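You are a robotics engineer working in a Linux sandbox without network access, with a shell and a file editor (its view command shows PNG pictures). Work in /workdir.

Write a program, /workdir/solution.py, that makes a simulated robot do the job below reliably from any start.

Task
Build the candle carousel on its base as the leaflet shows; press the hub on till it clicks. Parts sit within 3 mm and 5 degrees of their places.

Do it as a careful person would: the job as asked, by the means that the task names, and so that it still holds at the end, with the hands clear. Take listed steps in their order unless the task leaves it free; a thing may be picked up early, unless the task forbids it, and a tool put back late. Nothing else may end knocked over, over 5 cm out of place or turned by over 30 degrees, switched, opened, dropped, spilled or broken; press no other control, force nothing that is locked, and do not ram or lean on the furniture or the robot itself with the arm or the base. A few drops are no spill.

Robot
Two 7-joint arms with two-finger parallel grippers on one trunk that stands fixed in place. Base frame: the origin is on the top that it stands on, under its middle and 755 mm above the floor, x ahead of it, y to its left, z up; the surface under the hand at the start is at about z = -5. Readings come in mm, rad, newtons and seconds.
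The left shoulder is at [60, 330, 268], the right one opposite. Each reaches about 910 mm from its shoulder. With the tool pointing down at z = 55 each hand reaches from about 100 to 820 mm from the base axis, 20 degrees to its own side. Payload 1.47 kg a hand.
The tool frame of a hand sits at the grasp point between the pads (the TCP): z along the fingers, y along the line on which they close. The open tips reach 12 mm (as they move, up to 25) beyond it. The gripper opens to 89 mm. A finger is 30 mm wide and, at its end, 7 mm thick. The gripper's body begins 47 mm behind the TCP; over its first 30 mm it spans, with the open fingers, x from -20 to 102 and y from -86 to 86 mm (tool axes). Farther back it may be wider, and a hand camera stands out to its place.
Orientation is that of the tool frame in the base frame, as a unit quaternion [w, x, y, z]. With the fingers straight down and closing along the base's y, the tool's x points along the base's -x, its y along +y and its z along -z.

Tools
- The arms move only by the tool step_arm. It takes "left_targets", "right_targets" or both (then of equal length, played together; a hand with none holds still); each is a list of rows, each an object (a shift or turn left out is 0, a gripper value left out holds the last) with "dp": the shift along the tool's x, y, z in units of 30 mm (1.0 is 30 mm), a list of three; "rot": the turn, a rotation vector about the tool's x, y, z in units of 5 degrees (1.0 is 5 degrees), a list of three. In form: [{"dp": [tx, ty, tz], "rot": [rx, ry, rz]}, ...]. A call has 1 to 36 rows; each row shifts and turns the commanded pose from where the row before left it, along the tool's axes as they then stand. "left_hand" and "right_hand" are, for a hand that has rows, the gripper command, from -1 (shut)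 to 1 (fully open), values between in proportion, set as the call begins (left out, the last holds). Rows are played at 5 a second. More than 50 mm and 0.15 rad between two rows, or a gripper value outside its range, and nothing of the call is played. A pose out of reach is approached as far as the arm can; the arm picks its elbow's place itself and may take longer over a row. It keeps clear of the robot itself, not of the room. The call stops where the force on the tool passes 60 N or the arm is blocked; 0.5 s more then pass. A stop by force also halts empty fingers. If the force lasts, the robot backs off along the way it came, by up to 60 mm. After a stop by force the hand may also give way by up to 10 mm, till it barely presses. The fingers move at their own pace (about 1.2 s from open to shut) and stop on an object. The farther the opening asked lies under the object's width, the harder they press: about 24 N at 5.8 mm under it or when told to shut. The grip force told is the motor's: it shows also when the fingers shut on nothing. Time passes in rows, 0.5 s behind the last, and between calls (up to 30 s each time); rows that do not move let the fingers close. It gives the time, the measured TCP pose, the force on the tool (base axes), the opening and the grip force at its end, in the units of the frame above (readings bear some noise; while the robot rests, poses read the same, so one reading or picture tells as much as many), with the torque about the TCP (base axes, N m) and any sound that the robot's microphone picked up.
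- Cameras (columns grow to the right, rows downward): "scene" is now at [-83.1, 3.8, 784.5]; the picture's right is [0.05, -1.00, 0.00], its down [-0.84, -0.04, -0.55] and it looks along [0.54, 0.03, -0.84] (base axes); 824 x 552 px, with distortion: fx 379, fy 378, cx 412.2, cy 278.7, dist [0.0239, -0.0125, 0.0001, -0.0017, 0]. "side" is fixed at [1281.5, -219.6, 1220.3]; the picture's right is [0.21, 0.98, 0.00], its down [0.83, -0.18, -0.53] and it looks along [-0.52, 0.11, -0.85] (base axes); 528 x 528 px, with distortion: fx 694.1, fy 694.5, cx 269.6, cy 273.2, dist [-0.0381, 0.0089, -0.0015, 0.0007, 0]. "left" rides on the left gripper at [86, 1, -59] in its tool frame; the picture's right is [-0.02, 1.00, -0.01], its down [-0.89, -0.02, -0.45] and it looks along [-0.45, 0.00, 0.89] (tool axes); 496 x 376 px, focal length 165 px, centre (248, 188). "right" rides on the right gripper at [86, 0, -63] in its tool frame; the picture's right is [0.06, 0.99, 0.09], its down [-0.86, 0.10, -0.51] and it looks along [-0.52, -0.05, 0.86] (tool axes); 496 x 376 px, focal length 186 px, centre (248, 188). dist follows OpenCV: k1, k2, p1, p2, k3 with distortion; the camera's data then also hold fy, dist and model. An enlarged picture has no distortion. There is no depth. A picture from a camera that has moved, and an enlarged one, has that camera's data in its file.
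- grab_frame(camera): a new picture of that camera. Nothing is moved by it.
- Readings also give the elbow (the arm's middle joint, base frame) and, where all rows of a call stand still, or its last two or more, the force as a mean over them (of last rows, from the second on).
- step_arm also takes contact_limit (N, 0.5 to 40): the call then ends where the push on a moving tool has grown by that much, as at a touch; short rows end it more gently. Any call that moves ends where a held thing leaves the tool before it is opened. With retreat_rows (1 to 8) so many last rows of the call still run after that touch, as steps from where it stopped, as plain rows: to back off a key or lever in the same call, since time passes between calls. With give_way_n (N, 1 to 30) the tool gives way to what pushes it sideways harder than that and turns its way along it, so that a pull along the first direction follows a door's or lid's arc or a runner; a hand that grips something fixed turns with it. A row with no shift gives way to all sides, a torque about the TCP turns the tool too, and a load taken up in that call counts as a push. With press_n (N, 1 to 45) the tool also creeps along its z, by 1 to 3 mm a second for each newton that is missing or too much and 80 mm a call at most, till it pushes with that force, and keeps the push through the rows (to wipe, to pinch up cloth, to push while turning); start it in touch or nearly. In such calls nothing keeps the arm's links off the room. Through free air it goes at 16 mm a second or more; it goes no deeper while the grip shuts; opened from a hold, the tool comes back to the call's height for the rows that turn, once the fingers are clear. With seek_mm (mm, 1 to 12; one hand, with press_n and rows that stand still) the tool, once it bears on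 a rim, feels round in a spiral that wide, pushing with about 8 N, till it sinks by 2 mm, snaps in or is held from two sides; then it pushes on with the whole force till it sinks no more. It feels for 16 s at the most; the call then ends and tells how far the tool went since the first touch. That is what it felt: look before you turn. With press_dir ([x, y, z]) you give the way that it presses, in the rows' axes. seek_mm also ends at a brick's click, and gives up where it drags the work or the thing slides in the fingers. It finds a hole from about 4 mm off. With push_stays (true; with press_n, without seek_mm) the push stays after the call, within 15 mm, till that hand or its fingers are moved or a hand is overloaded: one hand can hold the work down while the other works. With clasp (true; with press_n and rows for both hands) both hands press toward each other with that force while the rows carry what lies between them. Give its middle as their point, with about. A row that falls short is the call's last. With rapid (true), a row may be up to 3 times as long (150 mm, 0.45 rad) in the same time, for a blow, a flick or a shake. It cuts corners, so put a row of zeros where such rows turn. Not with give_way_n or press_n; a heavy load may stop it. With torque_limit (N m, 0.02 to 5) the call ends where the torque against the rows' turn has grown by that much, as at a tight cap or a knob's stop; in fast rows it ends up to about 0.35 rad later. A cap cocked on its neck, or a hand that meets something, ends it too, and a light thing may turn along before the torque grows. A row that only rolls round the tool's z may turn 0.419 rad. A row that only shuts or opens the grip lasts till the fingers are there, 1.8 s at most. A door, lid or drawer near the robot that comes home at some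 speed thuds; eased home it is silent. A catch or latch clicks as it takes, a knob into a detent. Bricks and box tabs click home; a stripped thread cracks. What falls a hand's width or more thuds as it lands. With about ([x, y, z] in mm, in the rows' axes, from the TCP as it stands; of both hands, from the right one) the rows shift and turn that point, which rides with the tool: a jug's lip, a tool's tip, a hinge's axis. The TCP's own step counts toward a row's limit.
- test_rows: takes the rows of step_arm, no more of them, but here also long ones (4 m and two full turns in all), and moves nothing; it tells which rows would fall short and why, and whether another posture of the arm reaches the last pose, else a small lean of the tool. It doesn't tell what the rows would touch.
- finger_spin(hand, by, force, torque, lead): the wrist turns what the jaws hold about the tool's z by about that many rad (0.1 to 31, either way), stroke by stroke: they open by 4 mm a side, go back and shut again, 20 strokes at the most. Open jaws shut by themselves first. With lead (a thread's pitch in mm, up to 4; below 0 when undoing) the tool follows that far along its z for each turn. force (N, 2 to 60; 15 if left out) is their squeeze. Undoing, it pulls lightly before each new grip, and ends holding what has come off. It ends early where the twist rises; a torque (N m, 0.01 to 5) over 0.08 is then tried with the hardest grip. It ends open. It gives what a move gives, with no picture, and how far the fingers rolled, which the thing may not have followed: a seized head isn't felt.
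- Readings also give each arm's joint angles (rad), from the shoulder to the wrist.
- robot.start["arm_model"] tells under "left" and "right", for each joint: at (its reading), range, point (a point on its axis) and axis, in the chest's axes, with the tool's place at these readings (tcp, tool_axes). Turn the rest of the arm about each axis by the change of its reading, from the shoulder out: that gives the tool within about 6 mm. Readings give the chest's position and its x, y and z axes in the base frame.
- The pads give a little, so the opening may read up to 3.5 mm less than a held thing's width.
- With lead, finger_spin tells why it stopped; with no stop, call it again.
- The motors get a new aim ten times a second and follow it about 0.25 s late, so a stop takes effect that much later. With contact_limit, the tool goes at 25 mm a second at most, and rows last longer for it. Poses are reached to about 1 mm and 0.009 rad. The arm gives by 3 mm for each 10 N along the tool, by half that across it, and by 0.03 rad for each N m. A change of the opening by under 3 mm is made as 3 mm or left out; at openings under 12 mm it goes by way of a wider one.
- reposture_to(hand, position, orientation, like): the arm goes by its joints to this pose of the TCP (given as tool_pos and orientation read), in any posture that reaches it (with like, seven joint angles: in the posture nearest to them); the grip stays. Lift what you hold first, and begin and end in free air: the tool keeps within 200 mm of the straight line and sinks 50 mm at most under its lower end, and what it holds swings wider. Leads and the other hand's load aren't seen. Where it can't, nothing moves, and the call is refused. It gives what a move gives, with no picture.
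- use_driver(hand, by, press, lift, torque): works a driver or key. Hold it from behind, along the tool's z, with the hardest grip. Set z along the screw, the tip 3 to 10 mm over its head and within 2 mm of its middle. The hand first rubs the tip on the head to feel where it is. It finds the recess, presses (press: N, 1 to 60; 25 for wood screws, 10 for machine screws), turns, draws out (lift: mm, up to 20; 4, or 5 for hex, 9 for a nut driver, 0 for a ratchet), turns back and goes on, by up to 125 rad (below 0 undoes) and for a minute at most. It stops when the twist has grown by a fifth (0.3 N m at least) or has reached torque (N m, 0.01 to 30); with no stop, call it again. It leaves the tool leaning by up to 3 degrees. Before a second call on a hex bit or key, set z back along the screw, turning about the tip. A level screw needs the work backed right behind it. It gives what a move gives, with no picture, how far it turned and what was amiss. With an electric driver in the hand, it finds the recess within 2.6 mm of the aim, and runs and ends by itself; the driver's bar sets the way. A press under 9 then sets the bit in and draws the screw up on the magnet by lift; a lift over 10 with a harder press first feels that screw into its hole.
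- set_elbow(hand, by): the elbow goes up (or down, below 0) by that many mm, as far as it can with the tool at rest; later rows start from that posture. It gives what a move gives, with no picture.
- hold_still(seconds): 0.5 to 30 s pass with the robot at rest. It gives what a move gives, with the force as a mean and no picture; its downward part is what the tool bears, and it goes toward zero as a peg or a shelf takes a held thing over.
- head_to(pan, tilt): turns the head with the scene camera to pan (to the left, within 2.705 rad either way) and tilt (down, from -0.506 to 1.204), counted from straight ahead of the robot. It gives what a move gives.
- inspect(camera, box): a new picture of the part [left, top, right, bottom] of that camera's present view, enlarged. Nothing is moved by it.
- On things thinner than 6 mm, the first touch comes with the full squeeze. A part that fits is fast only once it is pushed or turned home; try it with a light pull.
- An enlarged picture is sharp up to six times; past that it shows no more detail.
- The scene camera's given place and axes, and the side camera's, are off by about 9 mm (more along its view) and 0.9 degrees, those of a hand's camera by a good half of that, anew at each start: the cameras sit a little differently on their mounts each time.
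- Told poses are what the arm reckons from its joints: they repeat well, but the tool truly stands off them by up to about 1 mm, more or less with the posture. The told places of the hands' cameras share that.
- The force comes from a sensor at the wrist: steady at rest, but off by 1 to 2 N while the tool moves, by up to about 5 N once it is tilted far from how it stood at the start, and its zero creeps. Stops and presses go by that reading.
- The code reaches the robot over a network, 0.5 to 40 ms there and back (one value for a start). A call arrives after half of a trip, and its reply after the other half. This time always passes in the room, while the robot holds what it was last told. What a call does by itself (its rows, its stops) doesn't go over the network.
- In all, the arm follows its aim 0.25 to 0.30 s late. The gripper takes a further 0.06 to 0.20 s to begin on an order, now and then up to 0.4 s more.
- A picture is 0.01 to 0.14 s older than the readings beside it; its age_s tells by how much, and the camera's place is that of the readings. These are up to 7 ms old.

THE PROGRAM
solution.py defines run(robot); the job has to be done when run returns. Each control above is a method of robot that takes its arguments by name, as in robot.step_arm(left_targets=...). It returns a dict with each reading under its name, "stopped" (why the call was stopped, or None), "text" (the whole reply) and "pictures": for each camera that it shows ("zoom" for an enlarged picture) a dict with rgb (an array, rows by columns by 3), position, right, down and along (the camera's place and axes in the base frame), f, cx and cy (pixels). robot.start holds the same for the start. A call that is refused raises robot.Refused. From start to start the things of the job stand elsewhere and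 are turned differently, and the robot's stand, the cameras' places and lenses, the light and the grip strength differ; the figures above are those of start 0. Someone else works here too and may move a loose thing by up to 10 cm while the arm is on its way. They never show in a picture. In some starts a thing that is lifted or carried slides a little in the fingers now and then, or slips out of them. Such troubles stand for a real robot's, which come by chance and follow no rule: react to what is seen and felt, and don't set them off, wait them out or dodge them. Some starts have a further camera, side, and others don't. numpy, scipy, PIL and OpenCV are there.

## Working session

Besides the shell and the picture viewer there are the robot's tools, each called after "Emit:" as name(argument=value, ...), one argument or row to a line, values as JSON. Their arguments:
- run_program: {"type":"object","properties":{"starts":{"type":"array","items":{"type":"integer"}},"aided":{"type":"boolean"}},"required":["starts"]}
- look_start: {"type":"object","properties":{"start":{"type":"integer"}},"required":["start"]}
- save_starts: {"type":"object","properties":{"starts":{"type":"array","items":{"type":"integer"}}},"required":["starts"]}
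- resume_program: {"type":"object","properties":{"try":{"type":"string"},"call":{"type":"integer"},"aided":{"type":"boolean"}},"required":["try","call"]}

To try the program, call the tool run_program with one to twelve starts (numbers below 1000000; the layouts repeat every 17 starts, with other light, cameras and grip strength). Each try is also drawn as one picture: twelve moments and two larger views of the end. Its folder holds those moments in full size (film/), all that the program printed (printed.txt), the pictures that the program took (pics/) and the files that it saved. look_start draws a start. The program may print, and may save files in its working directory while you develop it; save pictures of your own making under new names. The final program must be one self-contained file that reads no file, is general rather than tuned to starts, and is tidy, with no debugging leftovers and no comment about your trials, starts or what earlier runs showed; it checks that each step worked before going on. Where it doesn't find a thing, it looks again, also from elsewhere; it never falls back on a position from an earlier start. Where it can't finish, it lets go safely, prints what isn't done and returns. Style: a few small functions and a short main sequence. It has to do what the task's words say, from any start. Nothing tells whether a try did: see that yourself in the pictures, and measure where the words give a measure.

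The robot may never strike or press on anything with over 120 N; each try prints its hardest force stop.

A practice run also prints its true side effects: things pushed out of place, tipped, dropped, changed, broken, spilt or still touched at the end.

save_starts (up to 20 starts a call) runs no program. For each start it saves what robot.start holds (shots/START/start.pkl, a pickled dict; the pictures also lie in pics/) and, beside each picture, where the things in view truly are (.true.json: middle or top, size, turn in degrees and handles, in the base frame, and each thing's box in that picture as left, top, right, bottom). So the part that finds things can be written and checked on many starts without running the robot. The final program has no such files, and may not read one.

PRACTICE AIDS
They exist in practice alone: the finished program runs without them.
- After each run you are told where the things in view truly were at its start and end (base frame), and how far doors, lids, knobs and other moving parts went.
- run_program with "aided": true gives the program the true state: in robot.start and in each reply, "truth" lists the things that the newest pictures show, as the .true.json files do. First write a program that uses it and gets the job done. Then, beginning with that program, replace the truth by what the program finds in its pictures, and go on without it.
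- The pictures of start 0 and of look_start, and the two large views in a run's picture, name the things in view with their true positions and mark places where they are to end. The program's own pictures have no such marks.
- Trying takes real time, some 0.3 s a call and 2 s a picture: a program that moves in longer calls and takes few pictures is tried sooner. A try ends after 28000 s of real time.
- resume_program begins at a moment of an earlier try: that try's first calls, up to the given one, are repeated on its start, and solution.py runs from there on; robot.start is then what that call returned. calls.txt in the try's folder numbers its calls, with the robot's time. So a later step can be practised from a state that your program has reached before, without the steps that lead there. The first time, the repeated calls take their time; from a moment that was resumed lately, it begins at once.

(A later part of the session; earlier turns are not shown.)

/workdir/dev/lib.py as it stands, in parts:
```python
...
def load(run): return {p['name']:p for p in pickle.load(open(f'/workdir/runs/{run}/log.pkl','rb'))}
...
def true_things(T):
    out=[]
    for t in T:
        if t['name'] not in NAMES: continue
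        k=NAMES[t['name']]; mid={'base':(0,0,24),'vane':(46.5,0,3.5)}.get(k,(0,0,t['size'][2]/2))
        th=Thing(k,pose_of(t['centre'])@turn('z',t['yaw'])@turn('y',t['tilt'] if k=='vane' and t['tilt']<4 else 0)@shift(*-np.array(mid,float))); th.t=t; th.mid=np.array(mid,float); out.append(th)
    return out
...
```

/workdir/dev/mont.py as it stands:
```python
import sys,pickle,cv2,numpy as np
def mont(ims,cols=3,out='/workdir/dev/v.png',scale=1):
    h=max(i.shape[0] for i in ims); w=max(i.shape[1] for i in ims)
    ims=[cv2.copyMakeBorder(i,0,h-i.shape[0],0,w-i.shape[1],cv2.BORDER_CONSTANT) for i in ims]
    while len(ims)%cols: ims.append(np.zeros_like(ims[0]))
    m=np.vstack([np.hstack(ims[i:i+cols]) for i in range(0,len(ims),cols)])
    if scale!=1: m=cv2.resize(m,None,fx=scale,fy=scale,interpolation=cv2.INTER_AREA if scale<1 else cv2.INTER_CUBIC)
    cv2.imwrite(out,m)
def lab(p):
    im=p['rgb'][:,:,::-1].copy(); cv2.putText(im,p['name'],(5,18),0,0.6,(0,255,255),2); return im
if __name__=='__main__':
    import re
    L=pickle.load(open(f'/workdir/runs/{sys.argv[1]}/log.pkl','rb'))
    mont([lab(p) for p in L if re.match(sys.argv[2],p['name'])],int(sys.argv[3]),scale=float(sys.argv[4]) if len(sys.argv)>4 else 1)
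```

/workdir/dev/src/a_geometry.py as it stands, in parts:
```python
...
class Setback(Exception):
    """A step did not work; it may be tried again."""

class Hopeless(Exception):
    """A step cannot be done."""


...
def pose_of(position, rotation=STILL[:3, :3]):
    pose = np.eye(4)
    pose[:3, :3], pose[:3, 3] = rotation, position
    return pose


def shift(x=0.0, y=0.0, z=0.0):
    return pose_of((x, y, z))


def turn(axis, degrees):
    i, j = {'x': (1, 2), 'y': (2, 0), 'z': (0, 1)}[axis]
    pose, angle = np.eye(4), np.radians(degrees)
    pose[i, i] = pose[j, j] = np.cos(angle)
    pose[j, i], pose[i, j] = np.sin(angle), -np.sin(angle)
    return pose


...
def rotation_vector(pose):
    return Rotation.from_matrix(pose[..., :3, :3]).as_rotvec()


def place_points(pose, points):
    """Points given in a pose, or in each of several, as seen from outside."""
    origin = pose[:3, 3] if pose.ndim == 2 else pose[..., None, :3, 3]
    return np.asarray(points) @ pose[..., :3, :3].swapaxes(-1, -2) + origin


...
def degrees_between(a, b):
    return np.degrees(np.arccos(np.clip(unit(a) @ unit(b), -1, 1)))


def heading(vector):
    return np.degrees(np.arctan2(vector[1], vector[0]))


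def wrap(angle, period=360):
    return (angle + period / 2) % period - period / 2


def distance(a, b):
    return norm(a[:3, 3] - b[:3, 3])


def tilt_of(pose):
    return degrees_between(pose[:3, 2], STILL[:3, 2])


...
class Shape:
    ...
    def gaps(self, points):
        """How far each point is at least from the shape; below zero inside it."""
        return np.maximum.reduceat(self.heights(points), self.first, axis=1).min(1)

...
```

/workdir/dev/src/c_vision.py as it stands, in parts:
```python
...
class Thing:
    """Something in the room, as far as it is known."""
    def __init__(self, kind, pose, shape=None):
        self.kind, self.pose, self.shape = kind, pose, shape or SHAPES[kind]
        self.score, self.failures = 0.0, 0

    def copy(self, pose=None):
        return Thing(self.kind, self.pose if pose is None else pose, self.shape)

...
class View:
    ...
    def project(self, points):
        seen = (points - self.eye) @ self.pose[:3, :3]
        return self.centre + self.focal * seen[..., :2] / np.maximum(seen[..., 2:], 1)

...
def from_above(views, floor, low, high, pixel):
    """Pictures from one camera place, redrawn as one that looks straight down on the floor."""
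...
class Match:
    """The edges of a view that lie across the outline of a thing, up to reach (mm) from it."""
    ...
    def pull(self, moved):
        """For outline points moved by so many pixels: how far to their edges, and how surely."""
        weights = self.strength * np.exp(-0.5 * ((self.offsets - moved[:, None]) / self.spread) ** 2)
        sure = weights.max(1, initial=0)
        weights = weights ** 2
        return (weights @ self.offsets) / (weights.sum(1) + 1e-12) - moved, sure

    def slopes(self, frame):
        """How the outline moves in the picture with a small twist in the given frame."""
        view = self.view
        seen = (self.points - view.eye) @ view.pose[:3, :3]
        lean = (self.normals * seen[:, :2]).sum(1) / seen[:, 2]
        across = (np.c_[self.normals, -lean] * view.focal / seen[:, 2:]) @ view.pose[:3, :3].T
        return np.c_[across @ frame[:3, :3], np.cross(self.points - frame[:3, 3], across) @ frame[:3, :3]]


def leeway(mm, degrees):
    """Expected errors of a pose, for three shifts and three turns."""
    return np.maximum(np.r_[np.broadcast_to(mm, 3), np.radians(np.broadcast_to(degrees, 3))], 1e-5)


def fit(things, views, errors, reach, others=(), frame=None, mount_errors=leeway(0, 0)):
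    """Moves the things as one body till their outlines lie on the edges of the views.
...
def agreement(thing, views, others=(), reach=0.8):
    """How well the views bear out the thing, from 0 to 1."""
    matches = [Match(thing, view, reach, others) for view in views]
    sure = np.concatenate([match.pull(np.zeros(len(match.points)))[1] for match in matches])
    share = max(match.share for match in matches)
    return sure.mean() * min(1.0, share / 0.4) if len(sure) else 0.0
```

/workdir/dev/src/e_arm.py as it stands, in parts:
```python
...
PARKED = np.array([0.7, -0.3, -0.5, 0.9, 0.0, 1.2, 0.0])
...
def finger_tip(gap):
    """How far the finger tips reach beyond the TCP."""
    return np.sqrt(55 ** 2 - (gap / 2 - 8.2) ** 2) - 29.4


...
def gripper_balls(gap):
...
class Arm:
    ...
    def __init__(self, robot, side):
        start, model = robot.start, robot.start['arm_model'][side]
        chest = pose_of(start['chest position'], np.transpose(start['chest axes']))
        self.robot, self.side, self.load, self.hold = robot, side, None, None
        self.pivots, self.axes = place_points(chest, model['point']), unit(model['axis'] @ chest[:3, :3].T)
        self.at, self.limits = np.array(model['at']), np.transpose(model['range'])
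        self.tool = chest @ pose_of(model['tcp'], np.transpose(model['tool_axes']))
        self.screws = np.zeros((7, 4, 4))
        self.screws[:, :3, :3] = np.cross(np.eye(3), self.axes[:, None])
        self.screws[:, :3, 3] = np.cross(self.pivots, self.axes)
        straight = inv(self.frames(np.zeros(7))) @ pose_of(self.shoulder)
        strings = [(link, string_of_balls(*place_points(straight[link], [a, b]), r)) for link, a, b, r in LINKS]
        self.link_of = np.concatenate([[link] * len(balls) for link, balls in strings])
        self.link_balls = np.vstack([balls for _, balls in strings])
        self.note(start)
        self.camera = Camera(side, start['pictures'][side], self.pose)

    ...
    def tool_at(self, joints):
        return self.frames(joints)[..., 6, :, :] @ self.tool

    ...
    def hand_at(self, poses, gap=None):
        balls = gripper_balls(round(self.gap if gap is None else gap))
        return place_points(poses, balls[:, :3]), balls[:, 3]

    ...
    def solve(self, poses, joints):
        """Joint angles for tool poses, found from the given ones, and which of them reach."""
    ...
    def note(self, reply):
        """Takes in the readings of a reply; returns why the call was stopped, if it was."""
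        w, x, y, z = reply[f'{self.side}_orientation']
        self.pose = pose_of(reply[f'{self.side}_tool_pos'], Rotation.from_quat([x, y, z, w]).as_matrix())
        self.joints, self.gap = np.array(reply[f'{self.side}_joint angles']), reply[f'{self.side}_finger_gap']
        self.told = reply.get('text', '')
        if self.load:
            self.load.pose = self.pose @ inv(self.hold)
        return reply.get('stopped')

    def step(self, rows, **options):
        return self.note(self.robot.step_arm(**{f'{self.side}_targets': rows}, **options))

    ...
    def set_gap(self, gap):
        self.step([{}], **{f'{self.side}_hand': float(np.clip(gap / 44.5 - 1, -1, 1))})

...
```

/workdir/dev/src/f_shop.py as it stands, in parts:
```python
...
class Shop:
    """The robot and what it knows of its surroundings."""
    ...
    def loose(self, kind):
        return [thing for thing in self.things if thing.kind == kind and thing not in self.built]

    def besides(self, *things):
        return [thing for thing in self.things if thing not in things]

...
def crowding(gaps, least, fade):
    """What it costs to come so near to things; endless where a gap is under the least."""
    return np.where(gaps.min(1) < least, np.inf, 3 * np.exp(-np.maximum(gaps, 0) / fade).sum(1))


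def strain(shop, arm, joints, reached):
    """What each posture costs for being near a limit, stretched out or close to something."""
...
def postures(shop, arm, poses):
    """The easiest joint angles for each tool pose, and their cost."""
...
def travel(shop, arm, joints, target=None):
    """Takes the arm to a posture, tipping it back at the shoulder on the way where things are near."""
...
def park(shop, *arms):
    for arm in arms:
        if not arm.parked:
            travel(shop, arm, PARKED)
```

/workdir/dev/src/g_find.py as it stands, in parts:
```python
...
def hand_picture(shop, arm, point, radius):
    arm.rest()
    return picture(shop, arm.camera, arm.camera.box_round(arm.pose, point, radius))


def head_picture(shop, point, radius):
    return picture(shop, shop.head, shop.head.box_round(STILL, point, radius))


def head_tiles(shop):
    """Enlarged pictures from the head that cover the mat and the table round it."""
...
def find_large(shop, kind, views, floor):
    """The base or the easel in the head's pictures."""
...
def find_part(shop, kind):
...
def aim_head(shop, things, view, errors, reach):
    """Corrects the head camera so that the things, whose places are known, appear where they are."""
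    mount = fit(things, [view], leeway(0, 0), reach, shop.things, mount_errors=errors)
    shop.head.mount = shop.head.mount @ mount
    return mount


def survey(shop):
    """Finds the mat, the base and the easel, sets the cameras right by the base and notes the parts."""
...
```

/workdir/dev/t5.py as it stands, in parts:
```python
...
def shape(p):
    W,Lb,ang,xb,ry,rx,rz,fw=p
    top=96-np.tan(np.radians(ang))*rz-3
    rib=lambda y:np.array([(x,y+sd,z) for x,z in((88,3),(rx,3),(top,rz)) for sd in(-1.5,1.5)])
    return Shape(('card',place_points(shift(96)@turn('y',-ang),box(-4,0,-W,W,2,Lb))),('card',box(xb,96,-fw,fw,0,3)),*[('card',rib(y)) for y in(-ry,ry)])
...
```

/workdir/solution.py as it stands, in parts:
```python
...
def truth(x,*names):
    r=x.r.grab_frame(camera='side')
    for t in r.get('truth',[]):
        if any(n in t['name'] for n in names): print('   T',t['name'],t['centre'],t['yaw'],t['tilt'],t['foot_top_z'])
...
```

```bash
cd /workdir/dev; cat > src/h_plan.py <<'EOF'


# ---------------------------------------------------------------- choosing a grip

Grip = collections.namedtuple('Grip', 'pose point width early cost')
Plan = collections.namedtuple('Plan', 'cost arm grip tool')
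PLAY, BACK, LIFT, HOVER = 9, 65, 60, 12


def grip_at(point, width, rim, pitch=0, depth=5.0, low=0.0, spin=0, roll=0, cost=0.0):
    """The pads meet the part at a point that lies depth behind their tips and low beside their middle.

    Where they reach below the rim of the seat, the part is let go that much early.
    """
    point = np.array(point if np.ndim(point) else (0, 0, point), float)
    pose = (pose_of(point) @ turn('z', spin) @ turn('y', 180) @ turn('x', roll) @ turn('y', pitch)
            @ shift(low * np.sign(pitch), 0, depth - finger_tip(width)))
    sunk = (depth - 3.5) * np.cos(np.radians(pitch)) + (12 - low) * np.sin(np.radians(abs(pitch))) + 3.5
    early = max(0.0, rim + 1.5 + sunk - point[2])
    return Grip(pose, point, width, early, cost + abs(pitch) / 25 + abs(roll) / 5 + early / 4)


def both_ways(*pitches):
    return sorted({way * pitch for pitch in pitches for way in (-1, 1)})


def figure_grips(height, width):
    return [grip_at(height, width, 11, pitch, 7 if abs(pitch) < 20 else 5, low, cost=0.3 + 0.2 * (pitch > 0))
            for pitch, low in ((0, 0), (15, 3), (30, 5), (45, 3), (55, 2), (65, 3), (72, 4)) for pitch in both_ways(pitch)]


GRIPS = {
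    'turntable': [grip_at(81 if abs(pitch) < 60 else 72, 18, 12, pitch, 8, spin=spin)
                  for pitch in both_ways(0, 15, 30, 75) for spin in range(0, 360, 30)],
    'snowman': figure_grips(21.5, 27) + [grip_at(42, 21, 11, pitch, 6) for pitch in both_ways(0, 15, 30)],
    'fir': figure_grips(23.5, 28) + [grip_at(39.5, 24, 11, pitch, 6, cost=1) for pitch in both_ways(0, 15, 30)],
    'tealight': [grip_at(17.5, 38, 12, pitch, 6 - abs(pitch) / 20, abs(pitch) / 8) for pitch in both_ways(0, 15, 30, 45)],
    'post': [grip_at(100, 16, 12, pitch, 10 if abs(pitch) < 50 else 4) for pitch in both_ways(0, 15, 30, 45, 70, 82)],
    'beam': [grip_at((x, 0, 6), 24, -99, pitch, 3.5 - abs(pitch) / 5, cost=abs(x) / 40)
             for x in (-40, 0, 40) for pitch in both_ways(0, 12, 25)],
    'hub': [grip_at(27, 17, -99, pitch, 9 - abs(pitch) / 5, spin=spin, cost=abs(pitch) / 25)
            for pitch in both_ways(0, 12, 25) for spin in (0, 20, 40)]
    + [grip_at(33, 17, -99, 0, 3.5, spin=spin, cost=3) for spin in (0, 20, 40)],
    'vane': [grip_at((20 - abs(pitch) / 15, 0, 6), 12, -99, pitch, depth, spin=spin, roll=roll,
                     cost=spin / 150 + (4 - depth) / 2)
             for spin in (0, 180) for pitch in both_ways(0, 15, 30) for roll in both_ways(0, 10, 20)
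             for depth in (4, 2, 0) if depth or pitch],
}


def symmetries(kind):
    """The turns that leave a part as it is."""
    turns = [turn('z', angle) for angle in range(0, 360, PERIODS.get(kind, 360) or 15)]
    if kind in ('post', 'beam'):
        middle = pose_of(SHAPES[kind].middle)
        turns += [middle @ turn('x', 180) @ inv(middle) @ way for way in turns]
    return np.array(turns)


def handling(shop, arm, tools, gap, rise, things):
    """The cost of each tool pose, entered along its axis and left upwards or the reverse.

    Also gives the joint angles at the two ends of that way.
    """
    back, above = tools @ shift(z=-BACK), shift(z=rise) @ tools
    cost = np.where(tools[:, 2, 2] < -0.1, 1 + tools[:, 2, 2], np.inf)
    for stop in tools, tools @ shift(z=-15), tools @ shift(z=-35), back, shift(z=rise / 2) @ tools, above:
        rows = np.flatnonzero(np.isfinite(cost))
        cost[rows] += crowding(shop.gaps(*arm.hand_at(stop[rows], gap), things), 0.3, 3) / 2
    rows, ends = np.flatnonzero(np.isfinite(cost)), np.zeros((2, len(tools), 7))
    joints, strains = postures(shop, arm, tools[rows])
    cost[rows] += strains
    for end, stop in zip(ends, (back, above)):
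        end[rows], reached = arm.solve(stop[rows], joints)
        cost[rows] += strain(shop, arm, end[rows], reached) / 2
    return cost, *ends


def grip_costs(shop, arm, part, poses, grips, placing):
    """For each pose of the part and each grip, the least cost of having the hand there, and that hand's pose."""
    raised = np.array([shift(z=grip.early * placing) for grip in grips])[:, None]
    tools = raised @ (np.array(poses)[:, None, None] @ symmetries(part.kind) @ np.array([g.pose for g in grips])[:, None])
    cost, widths = np.zeros(tools.shape[:3]), np.array([grip.width for grip in grips])
    rise = ENTRIES[part.kind] + HOVER if placing else LIFT
    for width in set(widths):
        some = tools[:, widths == width]
        cost[:, widths == width] = handling(shop, arm, some.reshape(-1, 4, 4), width + PLAY, rise,
                                            shop.besides(part))[0].reshape(some.shape[:3])
    return cost.min(2), np.take_along_axis(tools, cost.argmin(2)[..., None, None, None], 2)[:, :, 0]


def plan_direct(shop, part, targets):
    """The best arm and grip for taking the part straight to one of the targets."""
    best = Plan(np.inf, None, None, None)
    for arm in shop.arms:
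        takes, tools = grip_costs(shop, arm, part, [part.pose], GRIPS[part.kind], False)
        rows = np.flatnonzero(np.isfinite(takes[0]))
        if len(rows):
            grips = [GRIPS[part.kind][row] for row in rows]
            costs = (takes[0, rows] + grip_costs(shop, arm, part, targets, grips, True)[0].min(0)
                     + [grip.cost for grip in grips] + arm.parked)
            if costs.min() < best.cost:
                best = Plan(costs.min(), arm, grips[costs.argmin()], tools[0, rows[costs.argmin()]])
    return best
EOF
cat > src/i_skills.py <<'EOF'


# ---------------------------------------------------------------- watching the carousel

def arrange(shop):
    """Puts the built parts where their seats now are."""
    for part in shop.built:
        part.pose = part.parent.pose @ part.seat


def free_seats(shop, kind):
    """What takes the kind, and its seats that are still empty."""
    _, parent, seats = next(step for step in LEAFLET if step[0] == kind)
    parent = shop.the(parent)
    taken = [part.seat for part in shop.built if part.kind == kind]
    return parent, [seat for seat in seats if all(distance(seat, other) > 5 for other in taken)]


def rotor_of(shop):
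    return [part for part in shop.built if part.kind in ROTOR]


def set_rotor(shop, angle):
    turntable = shop.the('turntable')
    turntable.seat = pose_of(turntable.seat[:3, 3]) @ turn('z', angle)
    arrange(shop)


def rotor_angle(shop):
    return heading(shop.the('turntable').seat[:, 0])


def follow_carousel(shop, views, span=24):
    """Brings the place of the base and the turn of the rotor up to date; tells how well they then agree."""
    base, rotor = shop.the('base'), rotor_of(shop)
    base.pose = shift(z=shop.floor - base.pose[2, 3]) @ base.pose
    arrange(shop)
    fit([base, *shop.built], views, leeway((3, 3, 0.4), (0, 0, 2)), 5, shop.things, base.pose)
    if rotor:
        def support(angle):
            set_rotor(shop, angle)
            return sum(Match(part, view, 2.5, shop.things).support() for part in rotor for view in views)

        before = rotor_angle(shop)
        set_rotor(shop, before + max(range(-span, span + 1, 6), key=lambda by: support(before + by) - abs(by) / 30))
        fit(rotor, views, leeway(0.3, (0.15, 0.15, 4)), 3, shop.things, rotor[0].pose)
        rotor[0].seat = pose_of(rotor[0].seat[:3, 3]) @ turn('z', heading((inv(base.pose) @ rotor[0].pose)[:, 0]))
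    return max(agreement(thing, views, shop.things) for thing in (base, *rotor[:1], *rotor[3:4]))


def refind_carousel(shop):
    """Searches for the base again, after it has not been where it was."""
    base, tiles = shop.the('base'), head_tiles(shop)
    found = find_large(shop, 'base', tiles, shop.floor)
    if not found:
        raise Setback('the base is not to be seen')
    angle = heading(base.pose[:, 0])
    base.pose = shift(*found.pose[:2, 3], shop.floor) @ turn('z', angle + wrap(heading(found.pose[:, 0]) - angle, 180))
    arrange(shop)
    follow_carousel(shop, tiles, 180)


def misfit(part, pose):
    """How far a part is from a pose, as a share of what is allowed."""
    nearest = min((pose @ way for way in symmetries(part.kind)), key=lambda way: norm(rotation_vector(inv(way) @ part.pose)))
    round_ = PERIODS.get(part.kind) == 0 or part.kind in ('turntable', 'hub')
    degrees = (degrees_between(nearest[:3, 2], part.pose[:3, 2]) if round_
               else np.degrees(norm(rotation_vector(inv(nearest) @ part.pose))))
    return max(norm(part.middle - part.copy(nearest).middle) / (4 if part.kind == 'vane' else 2.5), degrees / 4.5)


def accept_if_seated(shop, part):
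    """Counts a loose part as built if it sits in one of its seats."""
    parent, seats = free_seats(shop, part.kind)
    for seat in seats:
        if misfit(part, parent.pose @ seat) < 1:
            angle = heading((inv(parent.pose) @ part.pose)[:, 0]) if part.kind in ('turntable', 'hub') else 0
            part.parent, part.seat = parent, seat @ turn('z', angle)
            shop.built.append(part)
            arrange(shop)
            return True
    return False


# ---------------------------------------------------------------- handling a part

def take_hold(shop, part, plan, views=()):
    """Closes the fingers on the part, after a last look from just above it."""
    arm, gap, relative = plan.arm, plan.grip.width + PLAY, inv(part.pose) @ plan.tool
    _, back, _ = handling(shop, arm, plan.tool[None], gap, LIFT, shop.besides(part))
    arm.set_gap(gap)
    travel(shop, arm, back[0], plan.tool @ shift(z=-BACK))
    view = hand_picture(shop, arm, part.middle, part.shape.radius + 25)
    if part in shop.built:
        follow_carousel(shop, [view])
    else:
        fit([part], [*views, view], leeway(2, 1), 3, shop.things)
    if agreement(part, [view], shop.things) < 0.35:
        raise Setback(f'the {part.kind} is no longer where it was')
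    tool = part.pose @ relative
    if arm.glide(tool @ shift(z=-12), contact_limit=8) or arm.glide(tool, 2.5, contact_limit=6):
        if distance(arm.pose, tool) > 2:
            arm.glide(tool @ shift(z=-BACK))
            raise Setback(f'the fingers met something on the way to the {part.kind}')
    arm.set_gap(0)
    if not -5 < arm.gap - plan.grip.width < 4:
        let_go(arm, gap)
        raise Setback(f'the fingers did not get the {part.kind}')


def let_go(arm, gap):
    arm.load = None
    arm.set_gap(gap)
    arm.glide(arm.pose @ shift(z=-12), 4)
    arm.glide(arm.pose @ shift(z=12 - BACK), contact_limit=15)


def check_load(arm):
    if arm.load and arm.gap < arm.grip.width - 6:
        part, arm.load = arm.load, None
        raise Setback(f'the {part.kind} has slipped out of the fingers')


def pick_up(shop, part, plan, views):
    arm = plan.arm
    take_hold(shop, part, plan, views)
    arm.load, arm.grip, arm.hold = part, plan.grip, inv(part.pose) @ arm.pose
    arm.hold = arm.hold @ shift(y=(inv(arm.hold) @ np.r_[plan.grip.point, 1])[1])
    start = arm.pose
    if not arm.glide(shift(z=18) @ start, 4, contact_limit=15):
        arm.glide(shift(z=LIFT) @ start, 14)
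    check_load(arm)


def find_in_hand(shop, arm, views):
    """Measures how the part sits in the fingers; it may have swung or slid there."""
    part, tries = arm.load, []
    frame = pose_of(place_points(part.pose, arm.grip.point), arm.pose[:3, :3])
    for slide, errors, reach in ((0, leeway((0.8, 0.3, 1.2), (1, 5, 2)), 4), (0, leeway((5, 0.5, 6), (6, 15, 4)), 12),
                                 (12, leeway((5, 0.5, 6), (6, 15, 4)), 12)):
        moved = part.copy(shift(z=-slide) @ part.pose)
        fit([moved], views, errors, reach, shop.besides(part), frame)
        tries.append((agreement(moved, views, shop.besides(part), 0.4) + 0.04 * (not tries), moved.pose))
    score, part.pose = max(tries, key=lambda item: item[0])
    arm.hold = inv(part.pose) @ arm.pose
    return score


def carry_over(shop, arm, targets):
    """Takes the held part to just above the best of the targets; returns the pose that it is to get there."""
    part, grip = arm.load, arm.grip._replace(pose=arm.hold, early=arm.grip.early + 1.5)
    costs, tools = grip_costs(shop, arm, part, targets, [grip], True)
    if not np.isfinite(costs.min()):
        raise Setback(f'the {part.kind} cannot be put there as it is held')
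    tool, rise = tools[costs.argmin(), 0], ENTRIES[part.kind] + HOVER
    _, _, above = handling(shop, arm, tool[None], grip.width + PLAY, rise, shop.besides(part))
    travel(shop, arm, above[0], shift(z=rise) @ tool)
    check_load(arm)
    return shift(z=-grip.early) @ tool @ inv(arm.hold)


def lower_into(arm, seat, nudges):
    """Lowers the held part into its seat, feeling round it where it meets the rim."""
    entry, goal = ENTRIES[arm.load.kind], seat @ arm.hold
    for nudge in nudges:
        mouth = shift(*nudge, entry + 2.5) @ goal
        arm.glide(mouth, 4, contact_limit=8)
        arm.glide(mouth)
        for limit in 4, 8:
            arm.glide(shift(z=goal[2, 3] - 3 - arm.pose[2, 3]) @ arm.pose, 1.3, contact_limit=limit)
            check_load(arm)
            if (arm.pose - goal)[2, 3] < arm.grip.early + 2.5:
                return True
        arm.glide(shift(z=mouth[2, 3] - arm.pose[2, 3]) @ arm.pose, 4)
    return False


def press_home(arm):
    """Presses the hub straight down, harder and harder, till it clicks."""
    for force in 15, 25, 33, 40, 45:
        if arm.clicked:
            break
        arm.step([{}] * 6, press_n=force, press_dir=(-arm.pose[2, :3]).tolist())
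    if not arm.clicked:
        raise Setback('the hub has not clicked')


def insert(shop, arm):
    """Puts the held part into a free seat, and checks that it sits there."""
    part, arm.clicked = arm.load, False
    parent, seats = free_seats(shop, part.kind)
    if part.kind == 'turntable':
        seats = [seats[0] @ turn('z', angle) for angle in (0, 180)]
    seat = inv(parent.pose) @ carry_over(shop, arm, [parent.pose @ seat for seat in seats])
    for ring in 0, 0.9, 1.6:
        point, radius = (part.middle + (parent.pose @ seat)[:3, 3]) / 2, max(70, part.shape.radius + 25)
        own, head = hand_picture(shop, arm, point, radius), head_picture(shop, point, radius + 20)
        check_load(arm)
        if follow_carousel(shop, [own]) < 0.35:
            raise Astray('the carousel is not where it was')
        aim_head(shop, [shop.the('base'), *shop.built], head, leeway(1.5, 0.2), 4)
        if find_in_hand(shop, arm, [own, head]) < 0.35:
            raise Setback(f'the {part.kind} is not to be seen in the fingers')
        nudges = [(0, 0)] + [turn('z', angle)[:2, 0] * ring for angle in range(0, 360, 60) if ring]
        if lower_into(arm, parent.pose @ seat, nudges):
            break
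        arm.glide(shift(z=HOVER) @ arm.pose)
    else:
        raise Setback(f'the {part.kind} does not go in')
    if part.kind == 'hub':
        press_home(arm)
    let_go(arm, arm.grip.width + PLAY)
    part.pose = parent.pose @ seat
    views = [hand_picture(shop, arm, part.middle, radius), head_picture(shop, part.middle, radius + 20)]
    follow_carousel(shop, views[:1])
    fit([part], views, leeway(2, (3, 3, 5)), 4, shop.things)
    if agreement(part, views, shop.things) < 0.35 or not accept_if_seated(shop, part):
        raise Setback(f'the {part.kind} does not sit right')


def fit_part(shop, kind):
    """Finds a loose part of the kind and builds it in."""
    part, views = find_part(shop, kind)
    part.failures += 1
    if accept_if_seated(shop, part):
        return
    parent, seats = free_seats(shop, kind)
    plan = plan_direct(shop, part, [parent.pose @ seat for seat in seats])
    if not plan.arm:
        raise Hopeless(f'no grip suits the {kind}')
    pick_up(shop, part, plan, views)
    insert(shop, plan.arm)


def run(robot):
    shop = Shop(robot)
    survey(shop)
    for kind, count in PARTS.items():
        for _ in range(count + 3):
            if sum(part.kind == kind for part in shop.built) < count:
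                try:
                    fit_part(shop, kind)
                except Setback as setback:
                    print(f'Setback: {setback}')
                    if any(arm.load for arm in shop.arms):
                        return
        if sum(part.kind == kind for part in shop.built) < count:
            return
    park(shop, *shop.arms)
EOF
python - <<'EOF'
p='/workdir/dev/src/a_geometry.py'; s=open(p).read()
s=s.replace('''class Hopeless(Exception):''','''class Astray(Setback):
    """The carousel has been moved."""


class Hopeless(Exception):''')
open(p,'w').write(s)
p='/workdir/dev/src/c_vision.py'; s=open(p).read()
s=s.replace('''    def slopes(self, frame):''','''    def support(self):
        """How much of the outline lies on edges, less what a wrong outline would find by chance."""
        return (self.pull(np.zeros(len(self.points)))[1] - 0.3).sum()

    def slopes(self, frame):''')
s=s.replace("self.score, self.failures = 0.0, 0","self.score, self.failures, self.parent, self.seat = 0.0, 0, None, None")
open(p,'w').write(s)
p='/workdir/dev/src/e_arm.py'; s=open(p).read()
s=s.replace("self.robot, self.side, self.load, self.hold = robot, side, None, None","self.robot, self.side = robot, side\n        self.load, self.grip, self.hold, self.clicked = None, None, None, False")
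s=s.replace("        self.told = reply.get('text', '')\n","        self.clicked |= any(sound in reply.get('text', '').partition('heard')[2] for sound in ('snap', 'click'))\n")
open(p,'w').write(s)
EOF
cat > debug.py <<'EOF'


# ======== DEV ONLY ========
import pickle as _pk, time as _tm, traceback as _tb, sys as _sys, os as _os
np.set_printoptions(precision=2, suppress=True, linewidth=200)
_LOG, _T0, _N, _STATE = [], _tm.time(), [0], {}
def _say(*a): print(f'[{_N[0]}]', *a, flush=True)
class _Spy:
    def __init__(s, r): s._r = r; s.start = r.start; s.Refused = r.Refused
    def __getattr__(s, n):
        def call(**k):
            try: rep = getattr(s._r, n)(**k)
            except s.Refused as e:
                _LOG.append((n, k, e.args)); _say('REFUSED', n, str(e)[:200]); raise
            _N[0] += 1
            small = dict(rep); small['pictures'] = {c: dict(p, rgb=cv2.imencode('.png', p['rgb'])[1]) for c, p in (rep.get('pictures') or {}).items()}
            _LOG.append((n, k, small)); _STATE['last'] = rep
            extra = [l for l in rep.get('text', '').split('\n') if l.startswith(('heard', 'stopped')) and 'as much as was asked' not in l]
            if extra: _say('   !', n, ' | '.join(extra)[:260])
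            return rep
        return call
def _draw(view, things, others):
    im = view.rgb[:, :, ::-1].copy()
    for t in things:
        if (t.middle - view.eye) @ view.pose[:3, 2] < 5: continue
        m = Match(t, view, 0.8, others)
        if not len(m.points): continue
        for u, v in zip(view.project(m.points), m.pull(np.zeros(len(m.points)))[1]):
            x, y = u.round().astype(int); im[y:y + 1, x:x + 1] = (255, 255, 0) if v > .4 else (255, 0, 255)
    return cv2.resize(im, (int(im.shape[1] * 376 / im.shape[0]), 376), interpolation=cv2.INTER_AREA)
def _pic(name, views, things, others):
    if _os.environ.get('NOPIC'): return
    cv2.imwrite(f'd{_N[0]:04d}_{name}.jpg', np.hstack([_draw(v, things, others) for v in views]), [1, 93])
def _desc(t):
    e = Rotation.from_matrix(t.pose[:3, :3]).as_euler('ZYX', degrees=True)
    return f'{t.kind} {t.middle.round(1)} ypr{e.round(1)} s{t.score:.2f}'
def _tw(p): return f'{p[:3,3].round(2)} {np.degrees(rotation_vector(p)).round(2)}'
def _after(name):
    def deco(g):
        f = globals()[name]
        def w(*a, **k):
            t = _tm.process_time(); r = f(*a, **k); _STATE['dt'] = _tm.process_time() - t; g(r, *a, **k); return r
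        globals()[name] = w
    return deco
@_after('calibrate')
def _(r, shop, arm, *a): _say('calibrated', arm.side, _tw(arm.camera.mount), _desc(shop.the('base')))
@_after('take_stock')
def _(r, shop, views):
    _say('head', _tw(shop.head.mount), 'tiles', len(views), 'stock', ' '.join(f'{t.kind[:4]}{t.score:.2f}' for t in shop.things[3:]))
    v = from_above(views, shop.floor, *TABLE, 1.0); im = v.rgb[:, :, ::-1].copy()
    for t in shop.things:
        for u in v.project(Match(t, v, 1, shop.things).points): cv2.circle(im, u.round().astype(int).tolist(), 1, (255, 0, 255), -1)
    cv2.imwrite(f'd{_N[0]:04d}_stock.jpg', np.rot90(im))
@_after('study')
def _(r, shop, guess):
    _say('study', _desc(guess), '->', _desc(r[0]) if r[0] else None, f"{_STATE['dt']:.1f}s"); _pic('study_' + guess.kind, r[1], shop.things + ([] if r[0] else [guess]), shop.things)
@_after('plan_direct')
def _(r, shop, part, *a):
    if not r.arm: return _say('plan none', f"{_STATE['dt']:.1f}s")
    e = Rotation.from_matrix((turn('y', 180) @ r.grip.pose)[:3, :3]).as_euler('ZXY', degrees=True)
    _say(f'plan {r.cost:.1f} {r.arm.side} at{r.grip.point} spin/roll/pitch{e.round()} early{r.grip.early:.1f} lean{180 - tilt_of(r.tool):.0f}', f"{_STATE['dt']:.1f}s")
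@_after('take_hold')
def _(r, shop, part, plan, *a): _say('held', _desc(part), 'gap', plan.arm.gap, 'off', (plan.arm.pose - plan.tool)[:3, 3].round(1), 'q', plan.arm.joints)
_fc = follow_carousel
def follow_carousel(shop, views, *a):
    b = shop.the('base').pose; an = rotor_angle(shop) if shop.built else 0
    r = _fc(shop, views, *a); d = inv(b) @ shop.the('base').pose
    _say(f'  carousel s{r:.2f} moved {(shop.the("base").pose - b)[:3, 3].round(2)} {heading(d[:, 0]):.2f}', f'rotor {an:.1f}->{rotor_angle(shop):.1f}' if shop.built else ''); return r
_fh = find_in_hand
def find_in_hand(shop, arm, views):
    b = inv(arm.hold); r = _fh(shop, arm, views); c = inv(arm.hold)
    _say(f'  in hand s{r:.2f}', [round(agreement(arm.load, [v], shop.things), 2) for v in views], 'contact moved', (place_points(c, arm.grip.point) - place_points(b, arm.grip.point)).round(2), 'rot', np.degrees(rotation_vector(c @ inv(b))).round(1), 'lean', round(180 - tilt_of(arm.pose)), 'q', arm.joints)
    _pic('hover_' + arm.load.kind, views, [arm.load, shop.the('base'), *shop.built], shop.things); return r
_li = lower_into
def lower_into(arm, seat, nudges):
    g = arm.glide; goal = seat @ arm.hold
    def glide(t, pace=20.0, **k):
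        s = g(t, pace, **k)
        if pace < 2: _say('    down', k, 'stop' if s else 'free', (arm.pose - goal)[:3, 3].round(2), 'F', np.array(_STATE['last'][arm.side + '_force']))
        return s
    arm.glide = glide
    try: return _li(arm, seat, nudges)
    finally: del arm.glide
_ac = accept_if_seated
def accept_if_seated(shop, part):
    parent, seats = free_seats(shop, part.kind); m, seat = min(((misfit(part, parent.pose @ s), s) for s in seats), key=lambda a: a[0])
    if m < 6: _say(f'  seated? {part.kind} misfit {m:.2f}', (part.middle - part.copy(parent.pose @ seat).middle).round(1), f'tilt {tilt_of(part.pose):.1f}')
    return _ac(shop, part)
_run = run
def run(robot):
    spy = _Spy(robot); st = dict(robot.start)
    try: _run(spy)
    except Exception: _say(_tb.format_exc()[-1500:])
    finally:
        if not _os.environ.get('REPLAY'): _pk.dump((st, _LOG), open('log.pkl', 'wb'))
        _say(f'END real {_tm.time() - _T0:.0f}s cpu {_tm.process_time():.0f}s sim {_STATE["last"]["t"]}')
EOF
cat > build.sh <<'EOF'
#!/bin/bash
# build.sh [final]
cd /workdir/dev
if [ "$1" = final ]; then cat src/*.py > ../solution.py; else cat src/*.py debug.py > ../solution.py; fi
python -m py_compile ../solution.py && wc -l ../solution.py
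EOF
chmod +x build.sh; ./build.sh
cat > t7.py <<'EOF'
from lib import *
class R: 
    Refused=Exception
B=pickle.load(open('big.pkl','rb'))
for s in map(int,sys.argv[1:]):
    r=R(); r.start=tr.start(s); shop=Shop(r)
    T=true_things(tr.truth(s)); shop.floor=T[0].pose[2,3]
    shop.things=T+[Thing('easel',B[s][2][1]),Thing('mat',shift(z=shop.floor-B[s][1][1][2,3])@B[s][1][1])]
    a=shop.arms[0]; print('park',a.tool_at(PARKED)[:3,3],a.tool_at(PARKED)[:3,2],len(a.link_balls),len(gripper_balls(30)), _tw if 0 else '', (inv(a.tool_at(a.joints))@a.pose)[:3,3])
    for kind,n in PARTS.items():
        for part in shop.loose(kind):
            t0=time.time(); parent,seats=free_seats(shop,kind); p=plan_direct(shop,part,[parent.pose@x for x in seats])
            print(kind,round(p.cost,1),p.arm and p.arm.side,p.arm and round(p.grip.cost,1),round(time.time()-t0,1))
            part.pose=parent.pose@seats[0]; assert accept_if_seated(shop,part)
EOF
python t7.py 1
```

```text
1595 ../solution.py
park [ 443.1  -335.61  889.14] [ 0.93  0.25 -0.26] 48 139  [ 0.26 -0.06  0.47]
turntable 4.2 left 0.0 0.2
snowman 4.5 right 0.6 0.9
fir 5.5 right 1.1 1.0
tealight 5.4 right 0.5 0.7
tealight 5.4 left 0.5 0.5
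post 3.8 right 0.0 0.9
post 3.8 right 0.0 0.8
beam 4.6 right 0.5 0.1
hub 4.9 left 1.0 0.2
vane 4.6 right 0.0 0.7
vane 5.4 right 0.6 0.5
vane 4.7 right 0.0 0.6
vane 4.6 right 0.0 0.5
vane 4.7 right 0.0 0.5
vane 6.0 right 1.2 0.3
```

```bash
cd /workdir; wc -l dev/src/*
```

```text
  201 dev/src/a_geometry.py
   72 dev/src/b_parts.py
  215 dev/src/c_vision.py
  132 dev/src/d_search.py
  170 dev/src/e_arm.py
  113 dev/src/f_shop.py
  243 dev/src/g_find.py
  104 dev/src/h_plan.py
  249 dev/src/i_skills.py
 1499 total
```

Emit:
run_program(
  starts=[1],
)

```text
start 1: the program crashed; ended at 211 s after 139 calls; force stops 0; side effects: car snowman is still touched; picture: runs/016_start1/film.png
truly, at the start (base frame, mm): carousel base middle [513.0, -173.0, 36.0], turned 81.0 degrees; carousel turntable middle [522.0, 174.0, 80.0], turned -180.0 degrees; carousel fir middle [542.0, -24.0, 48.0], turned 101.0 degrees; carousel snowman middle [502.0, 51.0, 43.0], turned -129.0 degrees; tealight middle [602.0, -1.0, 22.0], turned 107.0 degrees; carousel post middle [451.0, 10.0, 77.0], turned -43.0 degrees; tealight middle [618.0, 109.0, 22.0], turned -147.0 degrees; carousel post middle [461.0, 79.0, 77.0], turned 82.0 degrees; carousel beam middle [668.0, 40.0, 25.0], turned -101.0 degrees; carousel vane middle [595.0, -383.0, 29.0], turned -98.0 degrees; carousel vane middle [506.0, -370.0, 29.0], turned -98.0 degrees; carousel vane middle [417.0, -356.0, 29.0], turned -98.0 degrees; carousel vane middle [574.0, -526.0, 29.0], turned -98.0 degrees; carousel vane middle [485.0, -513.0, 29.0], turned -98.0 degrees; carousel vane middle [396.0, -500.0, 29.0], turned -98.0 degrees; vane hub middle [702.0, 238.0, 37.0], turned 161.0 degrees
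truly, at the end (base frame, mm): carousel base middle [513.0, -173.0, 36.0], turned 81.0 degrees; carousel turntable middle [513.0, -173.0, 112.0], turned 81.0 degrees; carousel fir middle [542.0, -24.0, 48.0], turned 101.0 degrees; carousel snowman middle [512.0, -139.0, 101.0], turned -13.0 degrees; tealight middle [602.0, -1.0, 22.0], turned 107.0 degrees; carousel post middle [451.0, 10.0, 77.0], turned -43.0 degrees; tealight middle [618.0, 109.0, 22.0], turned -147.0 degrees; carousel post middle [461.0, 79.0, 77.0], turned 82.0 degrees; carousel beam middle [668.0, 40.0, 25.0], turned -101.0 degrees; carousel vane middle [595.0, -383.0, 29.0], turned -98.0 degrees; carousel vane middle [506.0, -370.0, 29.0], turned -98.0 degrees; carousel vane middle [417.0, -356.0, 29.0], turned -98.0 degrees; carousel vane middle [574.0, -526.0, 29.0], turned -98.0 degrees; carousel vane middle [485.0, -513.0, 29.0], turned -98.0 degrees; carousel vane middle [396.0, -500.0, 29.0], turned -98.0 degrees; vane hub middle [702.0, 238.0, 37.0], turned 161.0 degrees
80]   carousel s0.79 moved [-0.44 -0.34  0.32] -0.10 
[80]   in hand s0.72 [np.float64(0.72), np.float64(0.66)] contact moved [ 0.02  0.41 -0.26] rot [-0.2  0.   0.5] lean 0 q [ 0.82  0.81  0.02  1.02 -0.02  1.3  -0.36]
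[83]     down {'contact_limit': 4} stop [ 0.13  0.08 -0.35] F [-0.8 -0.1  0.2]
[89]   carousel s0.83 moved [ 0.65  0.05 -0.13] 0.04 
[89]   seated? turntable misfit 0.20 [ 0.1  0.1 -0.5] tilt 0.1
[95] study snowman [500.9  50.3  42.4] ypr[27.   0.3  0. ] s0.65 -> snowman [501.6  50.7  42.6] ypr[-30.7   0.3   0. ] s0.69 1.8s
[95] plan 4.5 left at[ 0.  0. 42.] spin/roll/pitch[ -0.   0. -15.] early0.0 lean15 0.6s
[102] held snowman [501.5  50.6  42.8] ypr[-30.8   0.3  -0.1] s0.69 gap 20.9 off [ 0.2  0.1 -0.2] q [ 0.54  0.57 -0.01  1.68  0.08  1.15  0.21]
[108]   carousel s0.85 moved [ 0.29  0.33 -0.18] 0.18 rotor 0.1->-0.1
[108]   in hand s0.37 [np.float64(0.37), np.float64(0.45)] contact moved [-0.55  0.26 -0.1 ] rot [-0.3  0.9  0.4] lean 15 q [ 0.75  0.61 -0.03  1.52  0.31  0.88  1.96]
[111]     down {'contact_limit': 4} free [ 0.42  0.38 -0.21] F [-0.9  0.6  3.2]
[117]   carousel s0.88 moved [-0.44  0.14 -0.1 ] -0.15 rotor -0.1->10.7
[117]   seated? snowman misfit 2.78 [ 6.9 -0.4 -0.1] tilt 0.4
Setback: the snowman does not sit right
[125] study snowman [ 519.1 -139.3   75.8] ypr[65.4  0.3 -0.3] s0.69 -> snowman [ 519.  -139.2   76.2] ypr[-91.4   0.3   0. ] s0.62 1.5s
[125]   seated? snowman misfit 2.75 [ 6.9 -0.3  0.3] tilt 0.3
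[125] plan 4.5 right at[ 0.  0. 42.] spin/roll/pitch[ -0.   0. -15.] early0.0 lean15 0.8s
[133] held snowman [ 519.  -139.2   76.1] ypr[-91.4   0.1   0.1] s0.62 gap 20.1 off [0.1 0.3 0.5] q [ 0.46  0.38  0.02  1.89 -0.22  1.07 -0.68]
[139]   carousel s0.84 moved [0.23 0.22 0.51] -0.10 rotor 10.7->0.9
[139]   in hand s0.33 [np.float64(0.34), np.float64(0.39)] contact moved [ 0.15 -0.17 -0.56] rot [-0.1 -0.1 -0.1] lean 15 q [ 0.51  0.28 -0.01  1.97 -0.27  1.03 -0.93]
Setback: the snowman is not to be seen in the fingers
Traceback (most recent call last):
  File "solution.py", line 1595, in run
    _say(f'END real {_tm.time() - _T0:.0f}s cpu {_tm.process_time():.0f}s sim {_STATE["last"]["t"]}')
                                                                               ~~~~~~~~~~~~~~^^^^^
KeyError: 't'
```

```bash
cd /workdir/runs/016_start1; head -12 printed.txt | cut -c1-250; ls *.jpg; cat > /workdir/dev/vs.py <<'EOF'
import sys,glob,cv2,numpy as np
from mont import mont
run,cols,sc=sys.argv[1],int(sys.argv[2]),float(sys.argv[3])
fs=[f for p in sys.argv[4:] for f in sorted(glob.glob(f'/workdir/runs/{run}/d{p}*.jpg'))]
ims=[]
for f in fs:
    im=cv2.imread(f); cv2.putText(im,f.split('/runs/')[1][:-4],(4,14),0,.45,(0,255,255),1); ims.append(im)
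mont(ims,cols,scale=sc)
EOF
cd /workdir/dev; python vs.py 016_start1 1 1.5 '*hover_snow' '0095'
```

```text
[33] calibrated right [-3.33  3.95  5.35] [ 0.31  0.6  -0.09] base [ 513.2 -172.6   39. ] ypr[81. -0.  0.] s0.81
[56] calibrated left [8.14 1.02 6.18] [ 0.03 -0.28 -0.58] base [ 513.1 -173.    38.8] ypr[81.1 -0.   0. ] s0.81
[59] head [-4.26 19.96  9.24] [ 0.85 -0.   -0.89] tiles 4 stock turn0.81 post0.81 vane0.81 vane0.80 post0.79 vane0.78 vane0.77 hub0.77 beam0.76 teal0.73 vane0.73 vane0.67 teal0.66 snow0.65 fir0.57
[65] study turntable [520.5 175.7  76.8] ypr[18.4 -0.7 -0.5] s0.81 -> turntable [522.1 174.4  78.9] ypr[179.7   0.    0. ] s0.79 2.0s
[65] plan 4.2 left at[ 0.  0. 81.] spin/roll/pitch[-30.   0.  -0.] early0.0 lean0 0.2s
[72] held turntable [522.3 174.2  78.9] ypr[179.6  -0.   -0.1] s0.79 gap 17.9 off [ 0.3 -0.2 -0.1] q [ 0.32  0.22  0.01  2.14 -0.01  0.79  0.86]
[80]   carousel s0.79 moved [-0.44 -0.34  0.32] -0.10 
[80]   in hand s0.72 [np.float64(0.72), np.float64(0.66)] contact moved [ 0.02  0.41 -0.26] rot [-0.2  0.   0.5] lean 0 q [ 0.82  0.81  0.02  1.02 -0.02  1.3  -0.36]
[83]     down {'contact_limit': 4} stop [ 0.13  0.08 -0.35] F [-0.8 -0.1  0.2]
[89]   carousel s0.83 moved [ 0.65  0.05 -0.13] 0.04 
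[89]   seated? turntable misfit 0.20 [ 0.1  0.1 -0.5] tilt 0.1
[95] study snowman [500.9  50.3  42.4] ypr[27.   0.3  0. ] s0.65 -> snowman [501.6  50.7  42.6] ypr[-30.7   0.3   0. ] s0.69 1.8s
d0059_stock.jpg
d0065_study_turntable.jpg
d0080_hover_turntable.jpg
d0095_study_snowman.jpg
d0108_hover_snowman.jpg
d0125_study_snowman.jpg
d0139_hover_snowman.jpg
```

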